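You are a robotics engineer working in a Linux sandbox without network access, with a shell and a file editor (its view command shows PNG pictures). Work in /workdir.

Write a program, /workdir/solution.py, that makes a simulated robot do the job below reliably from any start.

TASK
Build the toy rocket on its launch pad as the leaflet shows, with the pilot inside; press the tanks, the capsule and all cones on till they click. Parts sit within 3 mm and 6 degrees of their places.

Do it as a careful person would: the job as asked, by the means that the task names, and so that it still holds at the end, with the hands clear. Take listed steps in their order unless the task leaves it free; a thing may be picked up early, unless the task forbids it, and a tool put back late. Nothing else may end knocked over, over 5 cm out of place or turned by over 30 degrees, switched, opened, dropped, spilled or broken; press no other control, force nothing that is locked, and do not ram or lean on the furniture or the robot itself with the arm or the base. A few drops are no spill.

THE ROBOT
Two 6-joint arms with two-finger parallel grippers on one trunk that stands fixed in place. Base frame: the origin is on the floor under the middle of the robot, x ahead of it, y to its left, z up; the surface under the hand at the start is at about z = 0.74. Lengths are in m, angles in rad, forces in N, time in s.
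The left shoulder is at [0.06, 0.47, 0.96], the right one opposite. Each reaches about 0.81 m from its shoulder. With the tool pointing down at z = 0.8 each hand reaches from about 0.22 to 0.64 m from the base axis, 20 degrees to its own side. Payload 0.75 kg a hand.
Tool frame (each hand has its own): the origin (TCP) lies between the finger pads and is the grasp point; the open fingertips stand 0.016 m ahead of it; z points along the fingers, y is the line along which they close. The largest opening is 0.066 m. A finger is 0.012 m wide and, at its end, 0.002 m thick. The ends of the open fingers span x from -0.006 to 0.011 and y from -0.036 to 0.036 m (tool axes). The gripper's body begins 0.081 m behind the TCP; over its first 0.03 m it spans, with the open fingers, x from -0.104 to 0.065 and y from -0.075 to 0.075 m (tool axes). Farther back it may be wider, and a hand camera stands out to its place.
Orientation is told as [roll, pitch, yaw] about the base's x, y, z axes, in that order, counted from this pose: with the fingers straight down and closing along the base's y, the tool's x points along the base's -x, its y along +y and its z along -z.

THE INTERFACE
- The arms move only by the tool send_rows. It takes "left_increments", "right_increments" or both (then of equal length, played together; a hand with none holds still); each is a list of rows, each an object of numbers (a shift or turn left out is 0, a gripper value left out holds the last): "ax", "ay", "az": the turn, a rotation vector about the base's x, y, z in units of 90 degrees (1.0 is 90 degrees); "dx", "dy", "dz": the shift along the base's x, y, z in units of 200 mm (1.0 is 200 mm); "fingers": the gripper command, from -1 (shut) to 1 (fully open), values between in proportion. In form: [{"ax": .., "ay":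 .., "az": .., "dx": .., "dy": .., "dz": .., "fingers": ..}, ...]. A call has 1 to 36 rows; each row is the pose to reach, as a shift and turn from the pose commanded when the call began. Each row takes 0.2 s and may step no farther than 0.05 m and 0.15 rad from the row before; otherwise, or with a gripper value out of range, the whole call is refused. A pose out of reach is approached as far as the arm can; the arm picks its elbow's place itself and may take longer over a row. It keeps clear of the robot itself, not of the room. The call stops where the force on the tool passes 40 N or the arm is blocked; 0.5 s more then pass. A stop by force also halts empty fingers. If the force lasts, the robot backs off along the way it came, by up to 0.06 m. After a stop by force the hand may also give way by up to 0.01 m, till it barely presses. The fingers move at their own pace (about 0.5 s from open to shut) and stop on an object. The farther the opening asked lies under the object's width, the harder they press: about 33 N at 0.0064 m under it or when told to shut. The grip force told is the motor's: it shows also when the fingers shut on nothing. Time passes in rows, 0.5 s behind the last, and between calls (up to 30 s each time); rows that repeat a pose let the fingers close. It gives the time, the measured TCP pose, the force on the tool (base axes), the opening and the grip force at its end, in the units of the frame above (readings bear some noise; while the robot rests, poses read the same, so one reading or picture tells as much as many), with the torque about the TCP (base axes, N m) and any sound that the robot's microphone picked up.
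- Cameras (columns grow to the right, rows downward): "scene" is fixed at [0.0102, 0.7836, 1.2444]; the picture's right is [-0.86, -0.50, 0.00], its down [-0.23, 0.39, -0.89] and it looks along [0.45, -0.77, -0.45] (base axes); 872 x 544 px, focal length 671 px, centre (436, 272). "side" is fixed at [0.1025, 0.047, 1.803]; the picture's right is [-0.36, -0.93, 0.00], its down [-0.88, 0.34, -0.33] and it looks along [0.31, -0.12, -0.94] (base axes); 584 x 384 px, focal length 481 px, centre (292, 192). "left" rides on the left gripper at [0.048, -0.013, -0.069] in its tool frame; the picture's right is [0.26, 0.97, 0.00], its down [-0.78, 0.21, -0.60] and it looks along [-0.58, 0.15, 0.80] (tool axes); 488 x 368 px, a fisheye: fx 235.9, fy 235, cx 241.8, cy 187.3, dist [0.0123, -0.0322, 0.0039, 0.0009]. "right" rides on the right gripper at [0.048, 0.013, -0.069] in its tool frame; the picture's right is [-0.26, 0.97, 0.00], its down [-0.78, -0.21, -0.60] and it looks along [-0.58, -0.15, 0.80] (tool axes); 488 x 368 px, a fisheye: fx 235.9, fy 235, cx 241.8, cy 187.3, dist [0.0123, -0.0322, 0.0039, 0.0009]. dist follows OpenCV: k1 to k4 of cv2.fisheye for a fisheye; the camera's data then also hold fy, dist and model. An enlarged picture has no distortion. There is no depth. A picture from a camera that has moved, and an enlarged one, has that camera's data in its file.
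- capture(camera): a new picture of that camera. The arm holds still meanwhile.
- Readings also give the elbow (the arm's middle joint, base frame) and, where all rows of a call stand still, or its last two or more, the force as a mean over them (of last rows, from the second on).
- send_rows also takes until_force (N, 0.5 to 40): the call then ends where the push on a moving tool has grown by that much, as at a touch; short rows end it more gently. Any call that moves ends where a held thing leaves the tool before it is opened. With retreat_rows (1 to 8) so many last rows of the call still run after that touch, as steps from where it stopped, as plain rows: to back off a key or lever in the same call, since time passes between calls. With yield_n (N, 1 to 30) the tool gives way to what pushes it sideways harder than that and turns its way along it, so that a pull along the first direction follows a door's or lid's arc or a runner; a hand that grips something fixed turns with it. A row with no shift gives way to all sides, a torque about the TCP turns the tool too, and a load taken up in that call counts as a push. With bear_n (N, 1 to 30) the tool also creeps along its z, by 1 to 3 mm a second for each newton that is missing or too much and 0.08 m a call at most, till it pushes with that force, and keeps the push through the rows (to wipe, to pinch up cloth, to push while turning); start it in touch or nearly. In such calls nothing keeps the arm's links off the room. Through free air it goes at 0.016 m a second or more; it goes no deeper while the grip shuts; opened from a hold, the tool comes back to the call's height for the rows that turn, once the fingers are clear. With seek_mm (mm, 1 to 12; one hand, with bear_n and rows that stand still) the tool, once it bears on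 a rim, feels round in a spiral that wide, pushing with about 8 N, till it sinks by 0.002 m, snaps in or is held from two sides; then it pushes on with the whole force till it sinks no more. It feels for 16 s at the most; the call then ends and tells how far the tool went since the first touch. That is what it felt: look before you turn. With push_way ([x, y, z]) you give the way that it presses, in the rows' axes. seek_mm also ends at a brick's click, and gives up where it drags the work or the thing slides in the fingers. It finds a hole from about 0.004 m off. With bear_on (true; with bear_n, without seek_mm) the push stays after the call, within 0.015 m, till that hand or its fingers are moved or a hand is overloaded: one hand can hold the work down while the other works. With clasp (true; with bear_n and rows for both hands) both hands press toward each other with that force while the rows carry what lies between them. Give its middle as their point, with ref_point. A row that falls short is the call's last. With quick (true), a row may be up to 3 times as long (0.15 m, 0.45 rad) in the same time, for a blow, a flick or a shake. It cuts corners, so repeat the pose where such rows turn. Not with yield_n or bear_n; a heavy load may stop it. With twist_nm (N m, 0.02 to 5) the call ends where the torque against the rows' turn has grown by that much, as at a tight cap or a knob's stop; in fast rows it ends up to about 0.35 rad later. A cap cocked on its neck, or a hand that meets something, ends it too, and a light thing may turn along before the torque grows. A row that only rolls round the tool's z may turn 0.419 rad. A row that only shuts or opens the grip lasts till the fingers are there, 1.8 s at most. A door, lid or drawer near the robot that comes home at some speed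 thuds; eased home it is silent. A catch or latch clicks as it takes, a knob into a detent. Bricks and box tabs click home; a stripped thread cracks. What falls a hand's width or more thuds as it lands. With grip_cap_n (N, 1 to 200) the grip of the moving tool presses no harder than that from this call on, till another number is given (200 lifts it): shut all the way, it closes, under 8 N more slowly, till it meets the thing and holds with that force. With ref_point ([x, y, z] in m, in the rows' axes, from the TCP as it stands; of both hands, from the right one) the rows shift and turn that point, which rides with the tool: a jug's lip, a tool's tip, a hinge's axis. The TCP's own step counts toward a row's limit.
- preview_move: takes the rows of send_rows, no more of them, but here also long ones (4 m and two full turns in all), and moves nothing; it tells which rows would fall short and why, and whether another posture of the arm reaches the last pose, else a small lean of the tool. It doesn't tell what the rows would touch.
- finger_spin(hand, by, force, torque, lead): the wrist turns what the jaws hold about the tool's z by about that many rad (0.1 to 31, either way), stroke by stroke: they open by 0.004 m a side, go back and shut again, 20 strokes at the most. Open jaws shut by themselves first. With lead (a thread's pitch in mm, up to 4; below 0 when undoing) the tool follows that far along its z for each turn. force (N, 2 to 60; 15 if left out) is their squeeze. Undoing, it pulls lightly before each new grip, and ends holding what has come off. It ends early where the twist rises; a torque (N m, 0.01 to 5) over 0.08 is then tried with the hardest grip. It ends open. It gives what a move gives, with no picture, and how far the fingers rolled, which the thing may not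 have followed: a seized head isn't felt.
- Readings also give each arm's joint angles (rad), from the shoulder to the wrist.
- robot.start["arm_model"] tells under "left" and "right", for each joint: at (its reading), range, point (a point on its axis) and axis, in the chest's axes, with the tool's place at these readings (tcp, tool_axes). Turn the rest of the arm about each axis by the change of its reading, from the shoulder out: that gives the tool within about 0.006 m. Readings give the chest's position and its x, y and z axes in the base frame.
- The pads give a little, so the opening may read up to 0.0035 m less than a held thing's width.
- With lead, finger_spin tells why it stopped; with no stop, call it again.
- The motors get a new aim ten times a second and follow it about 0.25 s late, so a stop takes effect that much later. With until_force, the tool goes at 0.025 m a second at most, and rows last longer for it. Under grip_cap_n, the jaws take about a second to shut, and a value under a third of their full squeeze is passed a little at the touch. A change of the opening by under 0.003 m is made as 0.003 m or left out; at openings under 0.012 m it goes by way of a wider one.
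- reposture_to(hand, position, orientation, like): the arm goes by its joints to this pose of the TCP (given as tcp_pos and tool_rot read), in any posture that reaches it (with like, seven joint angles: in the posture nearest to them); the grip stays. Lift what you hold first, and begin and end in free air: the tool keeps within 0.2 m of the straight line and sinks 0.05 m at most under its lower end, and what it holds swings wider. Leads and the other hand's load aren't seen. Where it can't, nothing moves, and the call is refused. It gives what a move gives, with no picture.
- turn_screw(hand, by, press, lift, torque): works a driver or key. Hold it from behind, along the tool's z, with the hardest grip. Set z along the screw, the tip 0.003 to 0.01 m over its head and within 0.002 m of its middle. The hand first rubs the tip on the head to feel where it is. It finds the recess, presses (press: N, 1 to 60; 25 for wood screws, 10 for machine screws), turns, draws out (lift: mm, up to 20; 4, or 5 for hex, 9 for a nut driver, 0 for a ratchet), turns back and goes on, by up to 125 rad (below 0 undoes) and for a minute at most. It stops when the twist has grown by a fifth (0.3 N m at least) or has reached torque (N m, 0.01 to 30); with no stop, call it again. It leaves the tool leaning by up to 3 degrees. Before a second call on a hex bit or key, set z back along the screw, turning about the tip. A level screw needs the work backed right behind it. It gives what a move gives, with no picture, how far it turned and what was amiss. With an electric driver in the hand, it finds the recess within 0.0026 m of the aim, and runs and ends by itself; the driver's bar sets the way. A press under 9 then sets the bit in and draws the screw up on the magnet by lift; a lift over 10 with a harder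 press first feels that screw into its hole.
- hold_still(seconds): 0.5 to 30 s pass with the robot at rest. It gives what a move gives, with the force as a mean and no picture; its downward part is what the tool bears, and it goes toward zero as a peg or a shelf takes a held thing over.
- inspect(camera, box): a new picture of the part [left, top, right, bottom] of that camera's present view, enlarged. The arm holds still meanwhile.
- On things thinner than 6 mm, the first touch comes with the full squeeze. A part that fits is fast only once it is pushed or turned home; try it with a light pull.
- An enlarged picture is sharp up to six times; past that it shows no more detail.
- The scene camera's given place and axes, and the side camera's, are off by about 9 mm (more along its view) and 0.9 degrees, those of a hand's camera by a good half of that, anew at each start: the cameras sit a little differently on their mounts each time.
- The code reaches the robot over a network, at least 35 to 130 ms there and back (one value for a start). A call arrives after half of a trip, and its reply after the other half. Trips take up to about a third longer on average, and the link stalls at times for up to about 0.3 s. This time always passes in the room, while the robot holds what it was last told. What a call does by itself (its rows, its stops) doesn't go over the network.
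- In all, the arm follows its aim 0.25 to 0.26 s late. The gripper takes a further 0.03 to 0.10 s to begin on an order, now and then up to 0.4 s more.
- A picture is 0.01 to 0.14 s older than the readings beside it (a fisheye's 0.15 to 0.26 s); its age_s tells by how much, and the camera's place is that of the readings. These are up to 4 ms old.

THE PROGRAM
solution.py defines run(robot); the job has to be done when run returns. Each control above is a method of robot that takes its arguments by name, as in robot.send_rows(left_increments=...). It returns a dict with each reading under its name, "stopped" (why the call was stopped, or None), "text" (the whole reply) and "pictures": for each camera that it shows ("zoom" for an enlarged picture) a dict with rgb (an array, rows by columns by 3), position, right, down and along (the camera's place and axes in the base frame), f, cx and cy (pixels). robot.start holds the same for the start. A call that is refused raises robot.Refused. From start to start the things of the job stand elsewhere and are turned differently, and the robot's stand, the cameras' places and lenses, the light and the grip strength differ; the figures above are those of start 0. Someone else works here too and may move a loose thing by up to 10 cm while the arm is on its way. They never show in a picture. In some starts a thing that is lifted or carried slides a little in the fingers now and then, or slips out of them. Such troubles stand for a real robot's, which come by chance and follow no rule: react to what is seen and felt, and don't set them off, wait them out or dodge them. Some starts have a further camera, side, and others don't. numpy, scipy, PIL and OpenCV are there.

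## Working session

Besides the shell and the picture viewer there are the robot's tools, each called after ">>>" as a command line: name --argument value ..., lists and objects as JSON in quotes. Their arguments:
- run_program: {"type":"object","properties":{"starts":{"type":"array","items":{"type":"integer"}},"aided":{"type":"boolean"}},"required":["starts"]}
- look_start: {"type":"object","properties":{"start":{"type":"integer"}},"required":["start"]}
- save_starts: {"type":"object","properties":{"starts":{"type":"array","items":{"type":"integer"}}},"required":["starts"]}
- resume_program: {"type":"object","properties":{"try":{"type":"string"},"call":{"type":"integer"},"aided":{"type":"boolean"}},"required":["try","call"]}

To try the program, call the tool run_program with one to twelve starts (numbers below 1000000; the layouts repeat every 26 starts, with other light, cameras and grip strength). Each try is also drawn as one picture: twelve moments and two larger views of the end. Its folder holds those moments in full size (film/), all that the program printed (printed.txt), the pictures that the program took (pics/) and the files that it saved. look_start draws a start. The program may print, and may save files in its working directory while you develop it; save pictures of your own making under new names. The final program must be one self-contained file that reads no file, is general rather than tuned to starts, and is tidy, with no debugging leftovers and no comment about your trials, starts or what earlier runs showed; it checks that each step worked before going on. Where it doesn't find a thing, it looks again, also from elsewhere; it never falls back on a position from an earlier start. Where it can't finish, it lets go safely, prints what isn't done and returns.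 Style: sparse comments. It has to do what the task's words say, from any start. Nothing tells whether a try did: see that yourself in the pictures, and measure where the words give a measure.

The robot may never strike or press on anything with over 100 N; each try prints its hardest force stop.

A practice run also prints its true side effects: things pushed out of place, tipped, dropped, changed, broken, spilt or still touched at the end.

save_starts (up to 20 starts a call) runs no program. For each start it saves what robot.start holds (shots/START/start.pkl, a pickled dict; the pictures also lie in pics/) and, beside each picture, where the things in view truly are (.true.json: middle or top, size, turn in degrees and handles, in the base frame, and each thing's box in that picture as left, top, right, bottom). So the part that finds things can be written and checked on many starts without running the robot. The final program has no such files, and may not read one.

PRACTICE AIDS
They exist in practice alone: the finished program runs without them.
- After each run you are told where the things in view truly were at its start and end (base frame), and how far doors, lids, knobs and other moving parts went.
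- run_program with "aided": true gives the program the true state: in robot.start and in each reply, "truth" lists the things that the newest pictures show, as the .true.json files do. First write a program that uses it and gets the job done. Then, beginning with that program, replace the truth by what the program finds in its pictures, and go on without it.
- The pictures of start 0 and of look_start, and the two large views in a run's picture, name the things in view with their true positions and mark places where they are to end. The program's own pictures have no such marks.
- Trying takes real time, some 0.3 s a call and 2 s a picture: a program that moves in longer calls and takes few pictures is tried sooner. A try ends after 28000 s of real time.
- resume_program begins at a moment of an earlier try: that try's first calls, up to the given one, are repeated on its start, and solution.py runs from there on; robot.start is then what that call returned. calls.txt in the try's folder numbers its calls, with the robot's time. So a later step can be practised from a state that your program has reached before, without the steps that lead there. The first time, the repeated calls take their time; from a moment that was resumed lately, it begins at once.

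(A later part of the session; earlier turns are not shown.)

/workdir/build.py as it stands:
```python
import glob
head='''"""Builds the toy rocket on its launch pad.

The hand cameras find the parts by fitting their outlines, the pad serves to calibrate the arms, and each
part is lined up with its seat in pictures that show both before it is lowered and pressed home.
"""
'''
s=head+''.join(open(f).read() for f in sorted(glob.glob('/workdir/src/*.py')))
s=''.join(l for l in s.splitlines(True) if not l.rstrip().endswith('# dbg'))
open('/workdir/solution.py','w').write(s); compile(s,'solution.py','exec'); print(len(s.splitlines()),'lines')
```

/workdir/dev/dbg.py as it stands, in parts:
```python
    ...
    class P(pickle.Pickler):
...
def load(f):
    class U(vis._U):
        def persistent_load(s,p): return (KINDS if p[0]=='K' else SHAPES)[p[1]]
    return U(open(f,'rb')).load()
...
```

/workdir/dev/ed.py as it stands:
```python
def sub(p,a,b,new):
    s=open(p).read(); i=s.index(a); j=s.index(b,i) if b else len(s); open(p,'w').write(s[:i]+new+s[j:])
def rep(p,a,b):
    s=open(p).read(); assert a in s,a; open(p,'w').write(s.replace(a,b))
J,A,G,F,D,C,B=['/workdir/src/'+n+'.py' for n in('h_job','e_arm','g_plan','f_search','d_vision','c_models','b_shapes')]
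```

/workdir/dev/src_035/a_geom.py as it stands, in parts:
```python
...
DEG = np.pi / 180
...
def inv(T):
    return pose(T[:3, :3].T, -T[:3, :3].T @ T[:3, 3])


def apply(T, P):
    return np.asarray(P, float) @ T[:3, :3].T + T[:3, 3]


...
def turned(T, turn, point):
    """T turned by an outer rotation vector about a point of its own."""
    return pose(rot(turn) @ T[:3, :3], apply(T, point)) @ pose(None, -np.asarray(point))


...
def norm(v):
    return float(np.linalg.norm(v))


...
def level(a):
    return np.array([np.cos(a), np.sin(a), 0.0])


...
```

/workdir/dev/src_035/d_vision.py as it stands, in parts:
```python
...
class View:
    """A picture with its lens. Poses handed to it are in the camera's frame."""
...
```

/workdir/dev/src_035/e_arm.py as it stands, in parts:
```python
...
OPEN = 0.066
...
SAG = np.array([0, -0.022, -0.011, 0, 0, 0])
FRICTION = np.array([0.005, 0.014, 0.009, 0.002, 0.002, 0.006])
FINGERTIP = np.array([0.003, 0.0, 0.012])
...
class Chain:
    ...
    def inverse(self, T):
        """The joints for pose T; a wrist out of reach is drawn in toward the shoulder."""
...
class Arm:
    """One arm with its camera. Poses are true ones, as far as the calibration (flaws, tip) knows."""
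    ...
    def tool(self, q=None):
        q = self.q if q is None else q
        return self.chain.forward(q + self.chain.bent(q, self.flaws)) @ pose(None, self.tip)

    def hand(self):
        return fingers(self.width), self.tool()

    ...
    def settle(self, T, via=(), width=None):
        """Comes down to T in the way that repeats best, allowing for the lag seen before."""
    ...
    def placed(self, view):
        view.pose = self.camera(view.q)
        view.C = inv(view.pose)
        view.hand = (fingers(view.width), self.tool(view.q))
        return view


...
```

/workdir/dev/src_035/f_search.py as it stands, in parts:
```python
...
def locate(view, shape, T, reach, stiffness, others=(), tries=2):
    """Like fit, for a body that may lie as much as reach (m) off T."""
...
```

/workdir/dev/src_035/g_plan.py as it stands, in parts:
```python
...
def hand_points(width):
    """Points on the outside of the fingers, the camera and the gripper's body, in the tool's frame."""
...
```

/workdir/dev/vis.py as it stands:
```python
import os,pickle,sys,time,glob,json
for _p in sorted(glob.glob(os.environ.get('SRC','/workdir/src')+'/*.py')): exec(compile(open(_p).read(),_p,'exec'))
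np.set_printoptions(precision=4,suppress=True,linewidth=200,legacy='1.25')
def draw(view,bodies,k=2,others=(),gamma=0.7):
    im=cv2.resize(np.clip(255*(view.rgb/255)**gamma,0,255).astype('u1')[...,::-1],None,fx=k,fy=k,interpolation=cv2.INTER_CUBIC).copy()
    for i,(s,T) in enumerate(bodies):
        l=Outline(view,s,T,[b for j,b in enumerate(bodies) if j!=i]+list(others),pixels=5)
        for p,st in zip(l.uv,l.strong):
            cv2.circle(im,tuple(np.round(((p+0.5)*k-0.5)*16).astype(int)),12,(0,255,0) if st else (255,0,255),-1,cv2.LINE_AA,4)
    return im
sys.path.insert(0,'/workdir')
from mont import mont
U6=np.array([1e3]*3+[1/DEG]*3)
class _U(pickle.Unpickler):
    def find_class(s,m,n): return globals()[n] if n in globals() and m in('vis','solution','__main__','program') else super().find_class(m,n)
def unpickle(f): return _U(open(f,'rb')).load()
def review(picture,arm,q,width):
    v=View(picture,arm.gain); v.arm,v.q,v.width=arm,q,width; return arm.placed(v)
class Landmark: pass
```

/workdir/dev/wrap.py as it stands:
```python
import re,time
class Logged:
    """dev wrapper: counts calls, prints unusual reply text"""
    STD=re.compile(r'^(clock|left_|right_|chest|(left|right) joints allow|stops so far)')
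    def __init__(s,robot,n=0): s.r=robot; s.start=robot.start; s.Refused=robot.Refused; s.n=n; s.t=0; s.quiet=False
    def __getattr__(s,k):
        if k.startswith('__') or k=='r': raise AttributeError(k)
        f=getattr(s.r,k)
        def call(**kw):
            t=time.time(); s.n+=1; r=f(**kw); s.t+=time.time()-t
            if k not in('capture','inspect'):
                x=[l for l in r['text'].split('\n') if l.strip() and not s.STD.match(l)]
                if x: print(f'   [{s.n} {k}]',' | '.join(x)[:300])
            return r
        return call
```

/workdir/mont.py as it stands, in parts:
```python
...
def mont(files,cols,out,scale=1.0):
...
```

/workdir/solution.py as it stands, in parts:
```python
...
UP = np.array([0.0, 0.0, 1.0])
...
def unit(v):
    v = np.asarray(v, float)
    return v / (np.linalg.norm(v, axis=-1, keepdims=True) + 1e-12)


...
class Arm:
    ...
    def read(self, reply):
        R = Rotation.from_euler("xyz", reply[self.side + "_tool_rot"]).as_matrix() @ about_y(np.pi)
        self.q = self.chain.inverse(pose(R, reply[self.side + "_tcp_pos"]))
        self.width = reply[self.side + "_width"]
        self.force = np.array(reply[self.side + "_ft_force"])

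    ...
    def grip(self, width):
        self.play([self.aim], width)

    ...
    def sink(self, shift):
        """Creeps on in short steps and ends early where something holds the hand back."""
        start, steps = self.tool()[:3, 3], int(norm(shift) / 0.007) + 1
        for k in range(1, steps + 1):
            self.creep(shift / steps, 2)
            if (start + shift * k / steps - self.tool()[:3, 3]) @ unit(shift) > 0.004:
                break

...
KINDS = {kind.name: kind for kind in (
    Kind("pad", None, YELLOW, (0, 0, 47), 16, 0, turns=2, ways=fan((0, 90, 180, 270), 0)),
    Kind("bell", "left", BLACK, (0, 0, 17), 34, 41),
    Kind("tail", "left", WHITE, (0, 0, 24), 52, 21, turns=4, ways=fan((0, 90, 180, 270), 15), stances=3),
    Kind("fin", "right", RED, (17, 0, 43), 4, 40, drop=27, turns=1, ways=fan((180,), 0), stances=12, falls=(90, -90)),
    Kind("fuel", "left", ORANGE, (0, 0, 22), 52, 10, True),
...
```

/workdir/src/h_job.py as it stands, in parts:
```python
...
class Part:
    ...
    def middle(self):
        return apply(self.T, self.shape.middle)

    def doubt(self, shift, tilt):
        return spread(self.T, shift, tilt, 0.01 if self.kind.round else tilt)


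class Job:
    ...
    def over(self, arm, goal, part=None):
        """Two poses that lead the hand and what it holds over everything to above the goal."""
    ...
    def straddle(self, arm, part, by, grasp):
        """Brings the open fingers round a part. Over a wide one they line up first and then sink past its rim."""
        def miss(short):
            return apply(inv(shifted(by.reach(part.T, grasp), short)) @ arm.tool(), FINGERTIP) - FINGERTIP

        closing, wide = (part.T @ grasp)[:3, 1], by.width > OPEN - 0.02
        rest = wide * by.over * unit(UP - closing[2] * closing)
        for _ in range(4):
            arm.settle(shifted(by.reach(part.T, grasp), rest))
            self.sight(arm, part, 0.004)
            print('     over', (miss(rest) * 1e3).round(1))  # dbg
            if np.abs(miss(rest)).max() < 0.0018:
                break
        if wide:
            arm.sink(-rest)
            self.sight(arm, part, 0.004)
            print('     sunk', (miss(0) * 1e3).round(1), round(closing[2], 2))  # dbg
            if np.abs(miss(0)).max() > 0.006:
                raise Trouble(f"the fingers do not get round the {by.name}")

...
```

View /workdir/v/a.png

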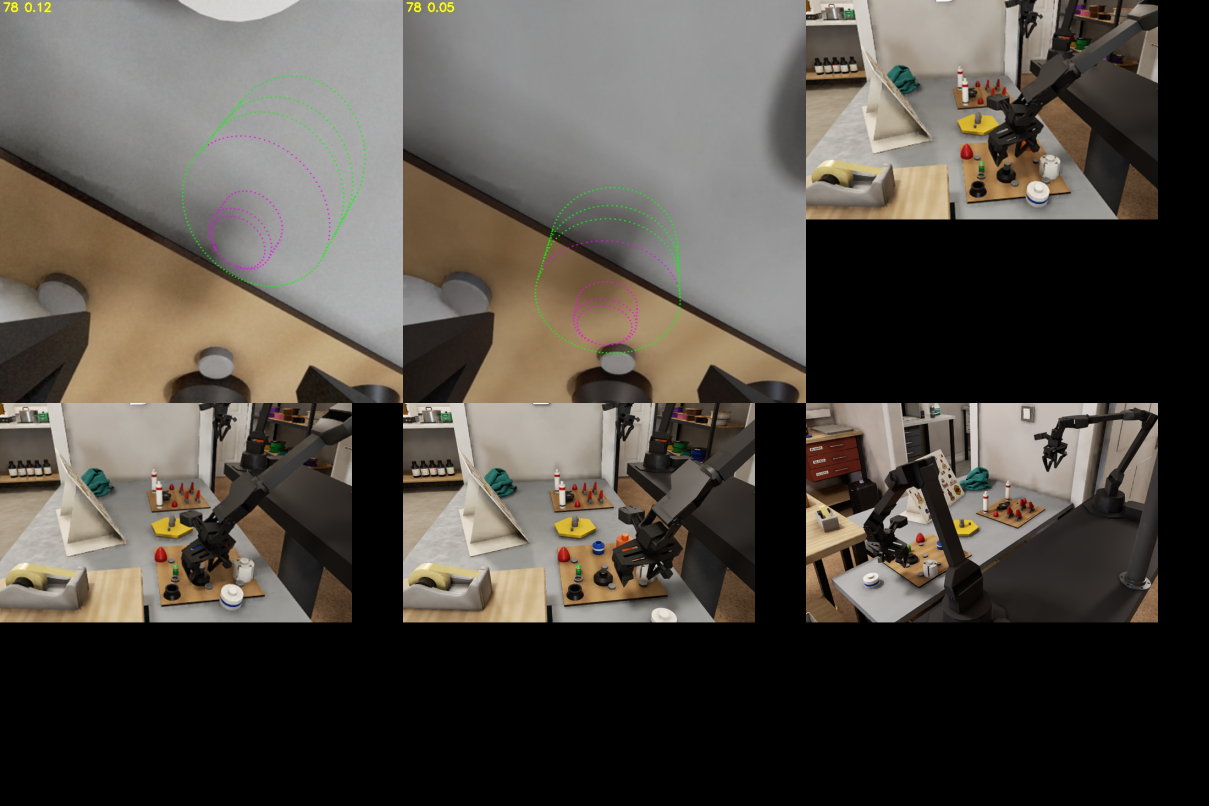

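```bash
cd /workdir/dev; cat > t_sweep.py <<'E'
from dbg import *
for run in ('036_start6','036_start110'):
    ck=glob.glob(f'/workdir/runs/{run}/ck_*.pkl')[0]; job=load(ck); arm=job.arms['left']
    L={int(l.split()[0]):np.array(l.split()[2:],float) for l in open(f'/workdir/runs/{run}/lag.txt')}
    a,b=L[76],L[77]
    print(run,'from',(a[18:24]/DEG).round(),arm.tool(a[18:24])[:3,3],'to',(b[18:24]/DEG).round(),arm.tool(b[18:24])[:3,3],'force',b[24:27])
    arm.aim,arm.q=a[12:18],a[18:24]
    part=next(p for p in job.loose if p.kind.name=='oxygen'); print(part.T[:3,3])
    above=arm.tool(b[18:24]); qs=[]
    Arm.play=lambda self,q,width=None: qs.extend(q)
    arm.settle(above,job.over(arm,above))
    for q in qs[::3]:
        T=arm.tool(q); P=apply(T,hand_points(OPEN)); d=np.linalg.norm(P-part.middle(),axis=1)
        print('  ',(q/DEG).round(),T[:3,3].round(3),'lowest',P[:,2].min().round(3),'nearest to middle',d.min().round(3))
E
python t_sweep.py; for r in 026_start6 029_start32 033_start6 034_start6; do echo $r; sed -n 3,22p ../runs/$r/log.txt | grep -v "^ *0\.\|misses" | cut -c1-120; done
```

```text
036_start6 from [ -8.  35.  92. -32.  54. 102.] [0.5173 0.3219 0.819 ] to [  1.  23. 111. -28.  45.  96.] [0.4636 0.4163 0.8224] force [ 2.2 -0.1  2. ]
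[0.4633 0.415  0.7427]
   [ -8.  30.  91. -30.  59.  98.] [0.517 0.322 0.86 ] lowest 0.841 nearest to middle 0.122
   [ -4.  24. 101. -28.  54.  95.] [0.49  0.369 0.86 ] lowest 0.841 nearest to middle 0.092
   [  1.  18. 110. -25.  51.  92.] [0.464 0.416 0.86 ] lowest 0.841 nearest to middle 0.085
   [  2.  21. 110. -27.  48.  96.] [0.469 0.417 0.841] lowest 0.822 nearest to middle 0.065
   [  1.  22. 111. -28.  45.  97.] [0.466 0.414 0.826] lowest 0.807 nearest to middle 0.053
036_start110 from [-13.  29.  99. -22.  40.  64.] [0.5191 0.3209 0.8222] to [  1.  22. 112. -27.  46.  96.] [0.4634 0.4159 0.8246] force [2.  0.4 2.2]
[0.4623 0.4148 0.7443]
   [-13.  25.  98. -20.  46.  60.] [0.519 0.321 0.861] lowest 0.842 nearest to middle 0.136
   [ -8.  22. 102. -21.  47.  71.] [0.501 0.353 0.861] lowest 0.843 nearest to middle 0.107
   [ -1.  18. 108. -24.  50.  87.] [0.473 0.4   0.861] lowest 0.842 nearest to middle 0.084
   [  2.  19. 110. -25.  49.  95.] [0.469 0.419 0.851] lowest 0.833 nearest to middle 0.073
   [  1.  21. 111. -27.  47.  96.] [0.467 0.415 0.837] lowest 0.818 nearest to middle 0.06
   [  1.  22. 111. -27.  46.  96.] [0.466 0.414 0.828] lowest 0.81 nearest to middle 0.054
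026_start6
== explored call 34 cpu 28 wall 152 mem 252
     move 8.3 [-0.168 -0.022  0.   ] 75
     sight pad 0.68 [ 0.4  1.1 -0.  -0.1 -0.1 -0.1]
     sight pad 0.59 [ 0.   0.   0.2  0.1  0.  -0. ]
Trouble: the fingers did not close on the pad.
     move 8.4 [-0.169 -0.023  0.   ] 75
     sight pad 0.68 [-0.8  0.1 -0.7 -0.1  0.1 -0. ]
     sight pad 0.61 [ 0.7  0.1  0.7  0.1 -0.1  0. ]
Trouble: the fingers did not close on the pad.
     move 8.4 [-0.168 -0.024  0.   ] 75
     sight pad 0.69 [-0.8 -0.2 -0.4 -0.1  0.  -0. ]
     sight pad 0.59 [0.  0.1 0.4 0.  0.  0. ]
Trouble: the fingers did not close on the pad.
     move 8.4 [-0.168 -0.023  0.   ] 75
     sight pad 0.67 [-0.4 -0.2 -0.2 -0.  -0.  -0. ]
     sight pad 0.59 [ 0.4 -0.2  0.1  0.1 -0.   0.1]
Trouble: the fingers did not close on the pad.
     move 8.4 [-0.168 -0.023  0.   ] 75
     sight pad 0.67 [-0.3  0.  -0.  -0.1  0.  -0.1]
     sight pad 0.61 [0.4 0.  0.3 0.  0.  0. ]
029_start32
== explored call 34 cpu 31 wall 143 mem 254
     move 13.1 [-0.17  -0.022  0.   ] 75
     sight pad 0.69 [-0.2  2.1 -0.3 -0.1  0.  -0.1]
     sight pad 0.63 [ 0.3  0.3  0.4  0.1  0.  -0. ]
     sight pad 0.62 [-0.  -0.2 -0.7 -0.  -0.   0. ]
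     sight pad 0.74 [ 0.8  0.   1.9  0.1 -0.3 -0.4]
     move 0.1 [ 0.003  0.004 -0.   ] 37
     sight pad 0.77 [-0.3 -4.5 -2.5 -0.3  0.3  0.2]
     sight pad 0.77 [-0.3 -0.2  0.   0.2  0.   0. ]
     sight pad 0.74 [0.  0.2 0.2 0.  0.1 0. ]
     sight pad 0.75 [ 0.9 -1.  -1.7  0.  -0.1  0. ]
[ 0.3905 -0.0135  0.7395] 144.02612908490764
== pad call 59 cpu 34 wall 208 mem 254
     sight bell 0.39 [-10.1 -14.  -19.4  -0.2   0.6  -0. ]
Trouble: the bell is not where it was.
     sight bell 0.61 [ 0.8  2.3  0.5  0.2 -0.3  0. ]
     sight bell 0.66 [-0.3 -0.   0.3 -0.  -0.  -0. ]
033_start6
[('bell', [601, 366]), ('tail', [401, 320]), ('fuel', [420, 176]), ('oxygen', [463, 415]), ('adapter', [519, 319]), ('ca
== explored call 34 cpu 29 wall 148 mem 251
     move 16.1 [-0.168 -0.022  0.   ] 75 0.016
     sight pad 0.68 [ 0.4  1.1 -0.3 -0.1 -0.  -0.1]
     sight pad 0.60 [ 0.2 -0.2  0.3  0.   0.  -0.1]
     width 15.8 of 16
     sight pad 0.71 [-0.2 -0.1  1.4 -0.  -0.3 -0.4]
     move 3.7 [ 0.003  0.005 -0.   ] 38 0.016
     sight pad 0.75 [ 0.8 -0.8 -0.8  0.   0.1  0.2]
     sight pad 0.74 [-0.5 -0.1 -0.7 -0.1  0.1 -0. ]
     width 15.8 of 16
     sight pad 0.75 [ 0.1  1.4 -0.6  0.1 -0.1 -0.2]
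[ 0.3829 -0.0246  0.7404] 143.3651374365032
== pad call 56 cpu 31 wall 208 mem 251
     sight bell 0.66 [ 0.5  1.3 -0.1  0.1 -0.1 -0. ]
     sight bell 0.68 [ 0.1  0.1  0.4  0.  -0.1 -0. ]
     width 33.0 of 34
034_start6
[('bell', [602, 366]), ('tail', [401, 320]), ('fuel', [420, 176]), ('oxygen', [464, 414]), ('adapter', [520, 319]), ('ca
== explored call 34 cpu 28 wall 143 mem 255
     move 16.2 [-0.168 -0.022  0.   ] 75 0.016
     sight pad 0.69 [ 0.   0.9 -0.5 -0.1  0.  -0.1]
     sight pad 0.60 [ 0.2  0.3  0.3  0.   0.  -0.1]
     width 15.8 of 16
     sight pad 0.71 [-0.1 -0.8  1.1 -0.1 -0.2 -0.5]
     move 3.3 [ 0.004  0.005 -0.   ] 37 0.016
     sight pad 0.78 [ 0.8 -1.8 -1.6  0.  -0.   0.3]
     sight pad 0.73 [-0.2 -0.3  0.1  0.2  0.1  0.1]
     width 15.8 of 16
     sight pad 0.76 [ 1.9 -1.8 -0.9  0.  -0.4 -0.4]
[ 0.3915 -0.0143  0.7395] 143.51794177428758
== pad call 57 cpu 30 wall 204 mem 255
     sight bell 0.69 [-0.3  1.4  0.5  1.1 -1.   0. ]
     sight bell 0.64 [ 0.1 -0.1 -0.3 -0.1  0.4  0. ]
     sight bell 0.64 [ 0.3 -0.1  0.5  0.   0.1  0. ]
     width 32.3 of 34
DROPPED ['bell', 'here', 0.5] [0.6023 0.367  0.7466] [0.5991 0.368  0.8276]
Trouble: dropped on purpose.
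```

```bash
cd /workdir/dev; cat > t_110.py <<'E'
from dbg import *
P='/workdir/runs/035_start110/pics/'
job=load(glob.glob('/workdir/runs/036_start110/ck_*.pkl')[0]); arm=job.arms['left']
part=next(p for p in job.loose if p.kind.name=='oxygen'); kind=part.kind
def view(n):
    d=json.load(open(P+f'{n}_zoom.json')); d['rgb']=cv2.imread(P+f'{n}_zoom.png')[...,::-1].copy()
    v=View(d,arm.gain); v.q=arm.chain.inverse(v.told@inv(arm.mount)); v.arm,v.width=arm,OPEN; return arm.placed(v)
vs={n:view(n) for n in (474,477,479)}; ims=[]
for n in (474,477):
    v=vs[n]; gs=[part.T]+[turned(part.T,0.2*level(a),kind.shape.middle) for a in np.arange(6)*np.pi/3]
    f=max((locate(v,kind.shape,T,0.02,part.doubt(0.02,0.15),(),1) for T in gs),key=lambda f:f.score)
    print(n,f.score.__round__(2),f.T[:3,3],f.T[:3,2],(v.q/DEG).round(),'tip in part',apply(inv(f.T)@arm.tool(v.q),FINGERTIP)*1e3)
    ims.append(draw(v,[(kind.shape,v.C@f.T),(v.hand[0],v.C@v.hand[1])],1))
T=f.T; v=vs[479]; print('end',(v.q/DEG).round(),'tip in part',apply(inv(T)@arm.tool(v.q),FINGERTIP)*1e3,'closing',arm.tool(v.q)[:3,1],'in part',(inv(T)@arm.tool(v.q))[:3,1])
ims.append(draw(v,[(kind.shape,v.C@T),(v.hand[0],v.C@v.hand[1])],1))
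mont(ims,3,'/workdir/v/a.png')
trace=[]
def play(self,qs,width=None):
    for q in qs:
        for s in np.linspace(0,1,5)[1:]:
            c=self.aim+(q-self.aim)*s
            self.q=np.clip(self.q,c-SAG-FRICTION,c-SAG+FRICTION); trace.append(self.q)
        self.aim=q
Arm.play=play
arm.lag=SAG+FRICTION*[-1,1,1,-1,-1,-1]; arm.aim=arm.q=vs[477].q; arm.settle(arm.tool(vs[477].q)); trace.clear()
arm.settle(arm.tool(v.q))
for q in trace[::2]:
    S=inv(T)@arm.tool(q); e=[apply(S,[0.003,s*0.033,0.016])*1e3 for s in (-1,1)]
    print([(round(np.hypot(*p[:2])-26,1),round(p[2],1)) for p in e])
E
python t_110.py
```

```text
474 0.79 [0.4631 0.4082 0.7463] [-0.0012  0.1658  0.9862] [  2.  22. 112. -27.  46.  96.] tip in part [ 1.8756 -4.7    68.9349]
477 0.73 [0.462  0.4099 0.746 ] [-0.0045  0.1672  0.9859] [-15.  20. 113.  20.  40. -89.] tip in part [  3.4024 -10.4572  68.0424]
end [-13.  27. 115.  23.  32. -93.] tip in part [ 0.2401  5.5721 17.9666] closing [-0.869   0.4878 -0.0835] in part [-0.8759  0.4824  0.0031]
[(15.9, 56.6), (-1.1, 56.8)]
[(13.7, 42.2), (0.4, 42.5)]
[(12.9, 35.1), (2.3, 35.4)]
[(12.9, 35.1), (2.3, 35.4)]
[(12.2, 33.3), (3.0, 33.6)]
[(10.9, 29.6), (4.5, 29.9)]
[(9.6, 26.3), (5.9, 26.5)]
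[(8.4, 23.2), (7.2, 23.4)]
[(7.4, 20.4), (8.3, 20.6)]
[(6.5, 18.0), (9.0, 18.2)]
[(5.9, 16.1), (9.5, 16.3)]
[(5.4, 14.8), (9.9, 15.0)]
[(5.2, 14.1), (10.1, 14.3)]
[(5.2, 14.1), (10.1, 14.3)]
```

View /workdir/v/a.png

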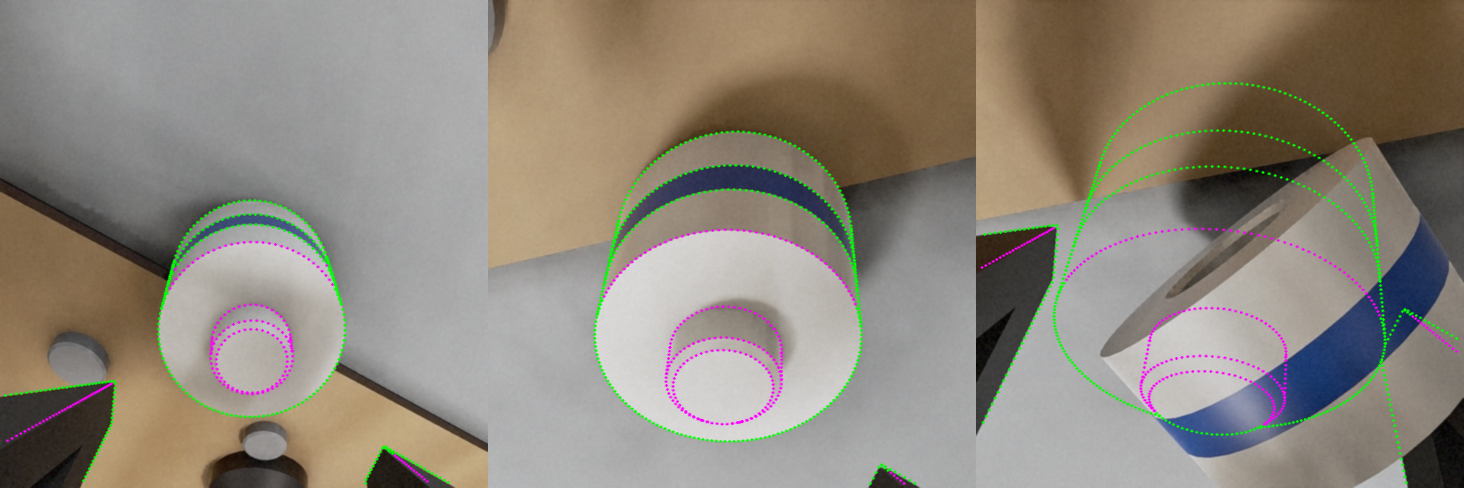

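```bash
cd /workdir/dev; cat > /tmp/x.py <<'E'
from ed import *
import glob
rep(J,'''        closing, wide = (part.T @ grasp)[:3, 1], by.width > OPEN - 0.02
        rest = wide * by.over * unit(UP - closing[2] * closing)
''','''        closing, snug = (part.T @ grasp)[:3, 1], by.width > OPEN - 0.02 and by.top > by.grip[2] + 0.01
        rest = snug * by.over * unit(UP - closing[2] * closing)
''')
rep(J,"        if wide:\n","        if snug:\n")
rep(J,'Over a wide one they line up first and then sink past its rim.','Where it fits snugly, they line up over it and then sink.')
rep('/workdir/build.py',"s=head+''.join(open(f).read() for f in sorted(glob.glob('/workdir/src/*.py')))","s=head+'\\n\\n\\n'.join(open(f).read().strip('\\n') for f in sorted(glob.glob('/workdir/src/*.py')))+'\\n'")
E
PYTHONPATH=. python /tmp/x.py; cd ..; python build.py; python dev/unused.py; awk 'length>120' solution.py; diff dev/solution_035.py solution.py; python - <<'E'
import solution as s
print([(k.name,k.width>s.OPEN-0.02 and k.top>k.grip[2]+0.01) for k in [*s.KINDS.values(),s.TAIL_ON_PAD]])
E
cp solution.py dev/solution_037.py; rm -rf dev/src_037; cp -r src dev/src_037
```

```text
1974 lines
110a111
> 
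299d299
< 
380a381
> 
608d608
< 
1546a1547,1564
>     def straddle(self, arm, part, by, grasp):
>         """Brings the open fingers round a part. Where it fits snugly, they line up over it and then sink."""
>         def miss(short):
>             return apply(inv(shifted(by.reach(part.T, grasp), short)) @ arm.tool(), FINGERTIP) - FINGERTIP
> 
>         closing, snug = (part.T @ grasp)[:3, 1], by.width > OPEN - 0.02 and by.top > by.grip[2] + 0.01
>         rest = snug * by.over * unit(UP - closing[2] * closing)
>         for _ in range(4):
>             arm.settle(shifted(by.reach(part.T, grasp), rest))
>             self.sight(arm, part, 0.004)
>             if np.abs(miss(rest)).max() < 0.0018:
>                 break
>         if snug:
>             arm.sink(-rest)
>             self.sight(arm, part, 0.004)
>             if np.abs(miss(0)).max() > 0.006:
>                 raise Trouble(f"the fingers do not get round the {by.name}")
> 
1560,1565c1578
<         for attempt in range(4):
<             arm.settle(by.reach(part.T, grasp))
<             self.sight(arm, part, 0.004)
<             miss = inv(by.reach(part.T, grasp)) @ arm.tool()
<             if np.abs(apply(miss, FINGERTIP) - FINGERTIP).max() < 0.0018:
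<                 break
---
>         self.straddle(arm, part, by, grasp)
[('pad', False), ('bell', False), ('tail', np.True_), ('fin', False), ('fuel', np.True_), ('booster', False), ('yoke', np.False_), ('cone', False), ('oxygen', np.True_), ('adapter', np.True_), ('capsule', False), ('pilot', False), ('nose', False), ('pad', np.False_)]
```

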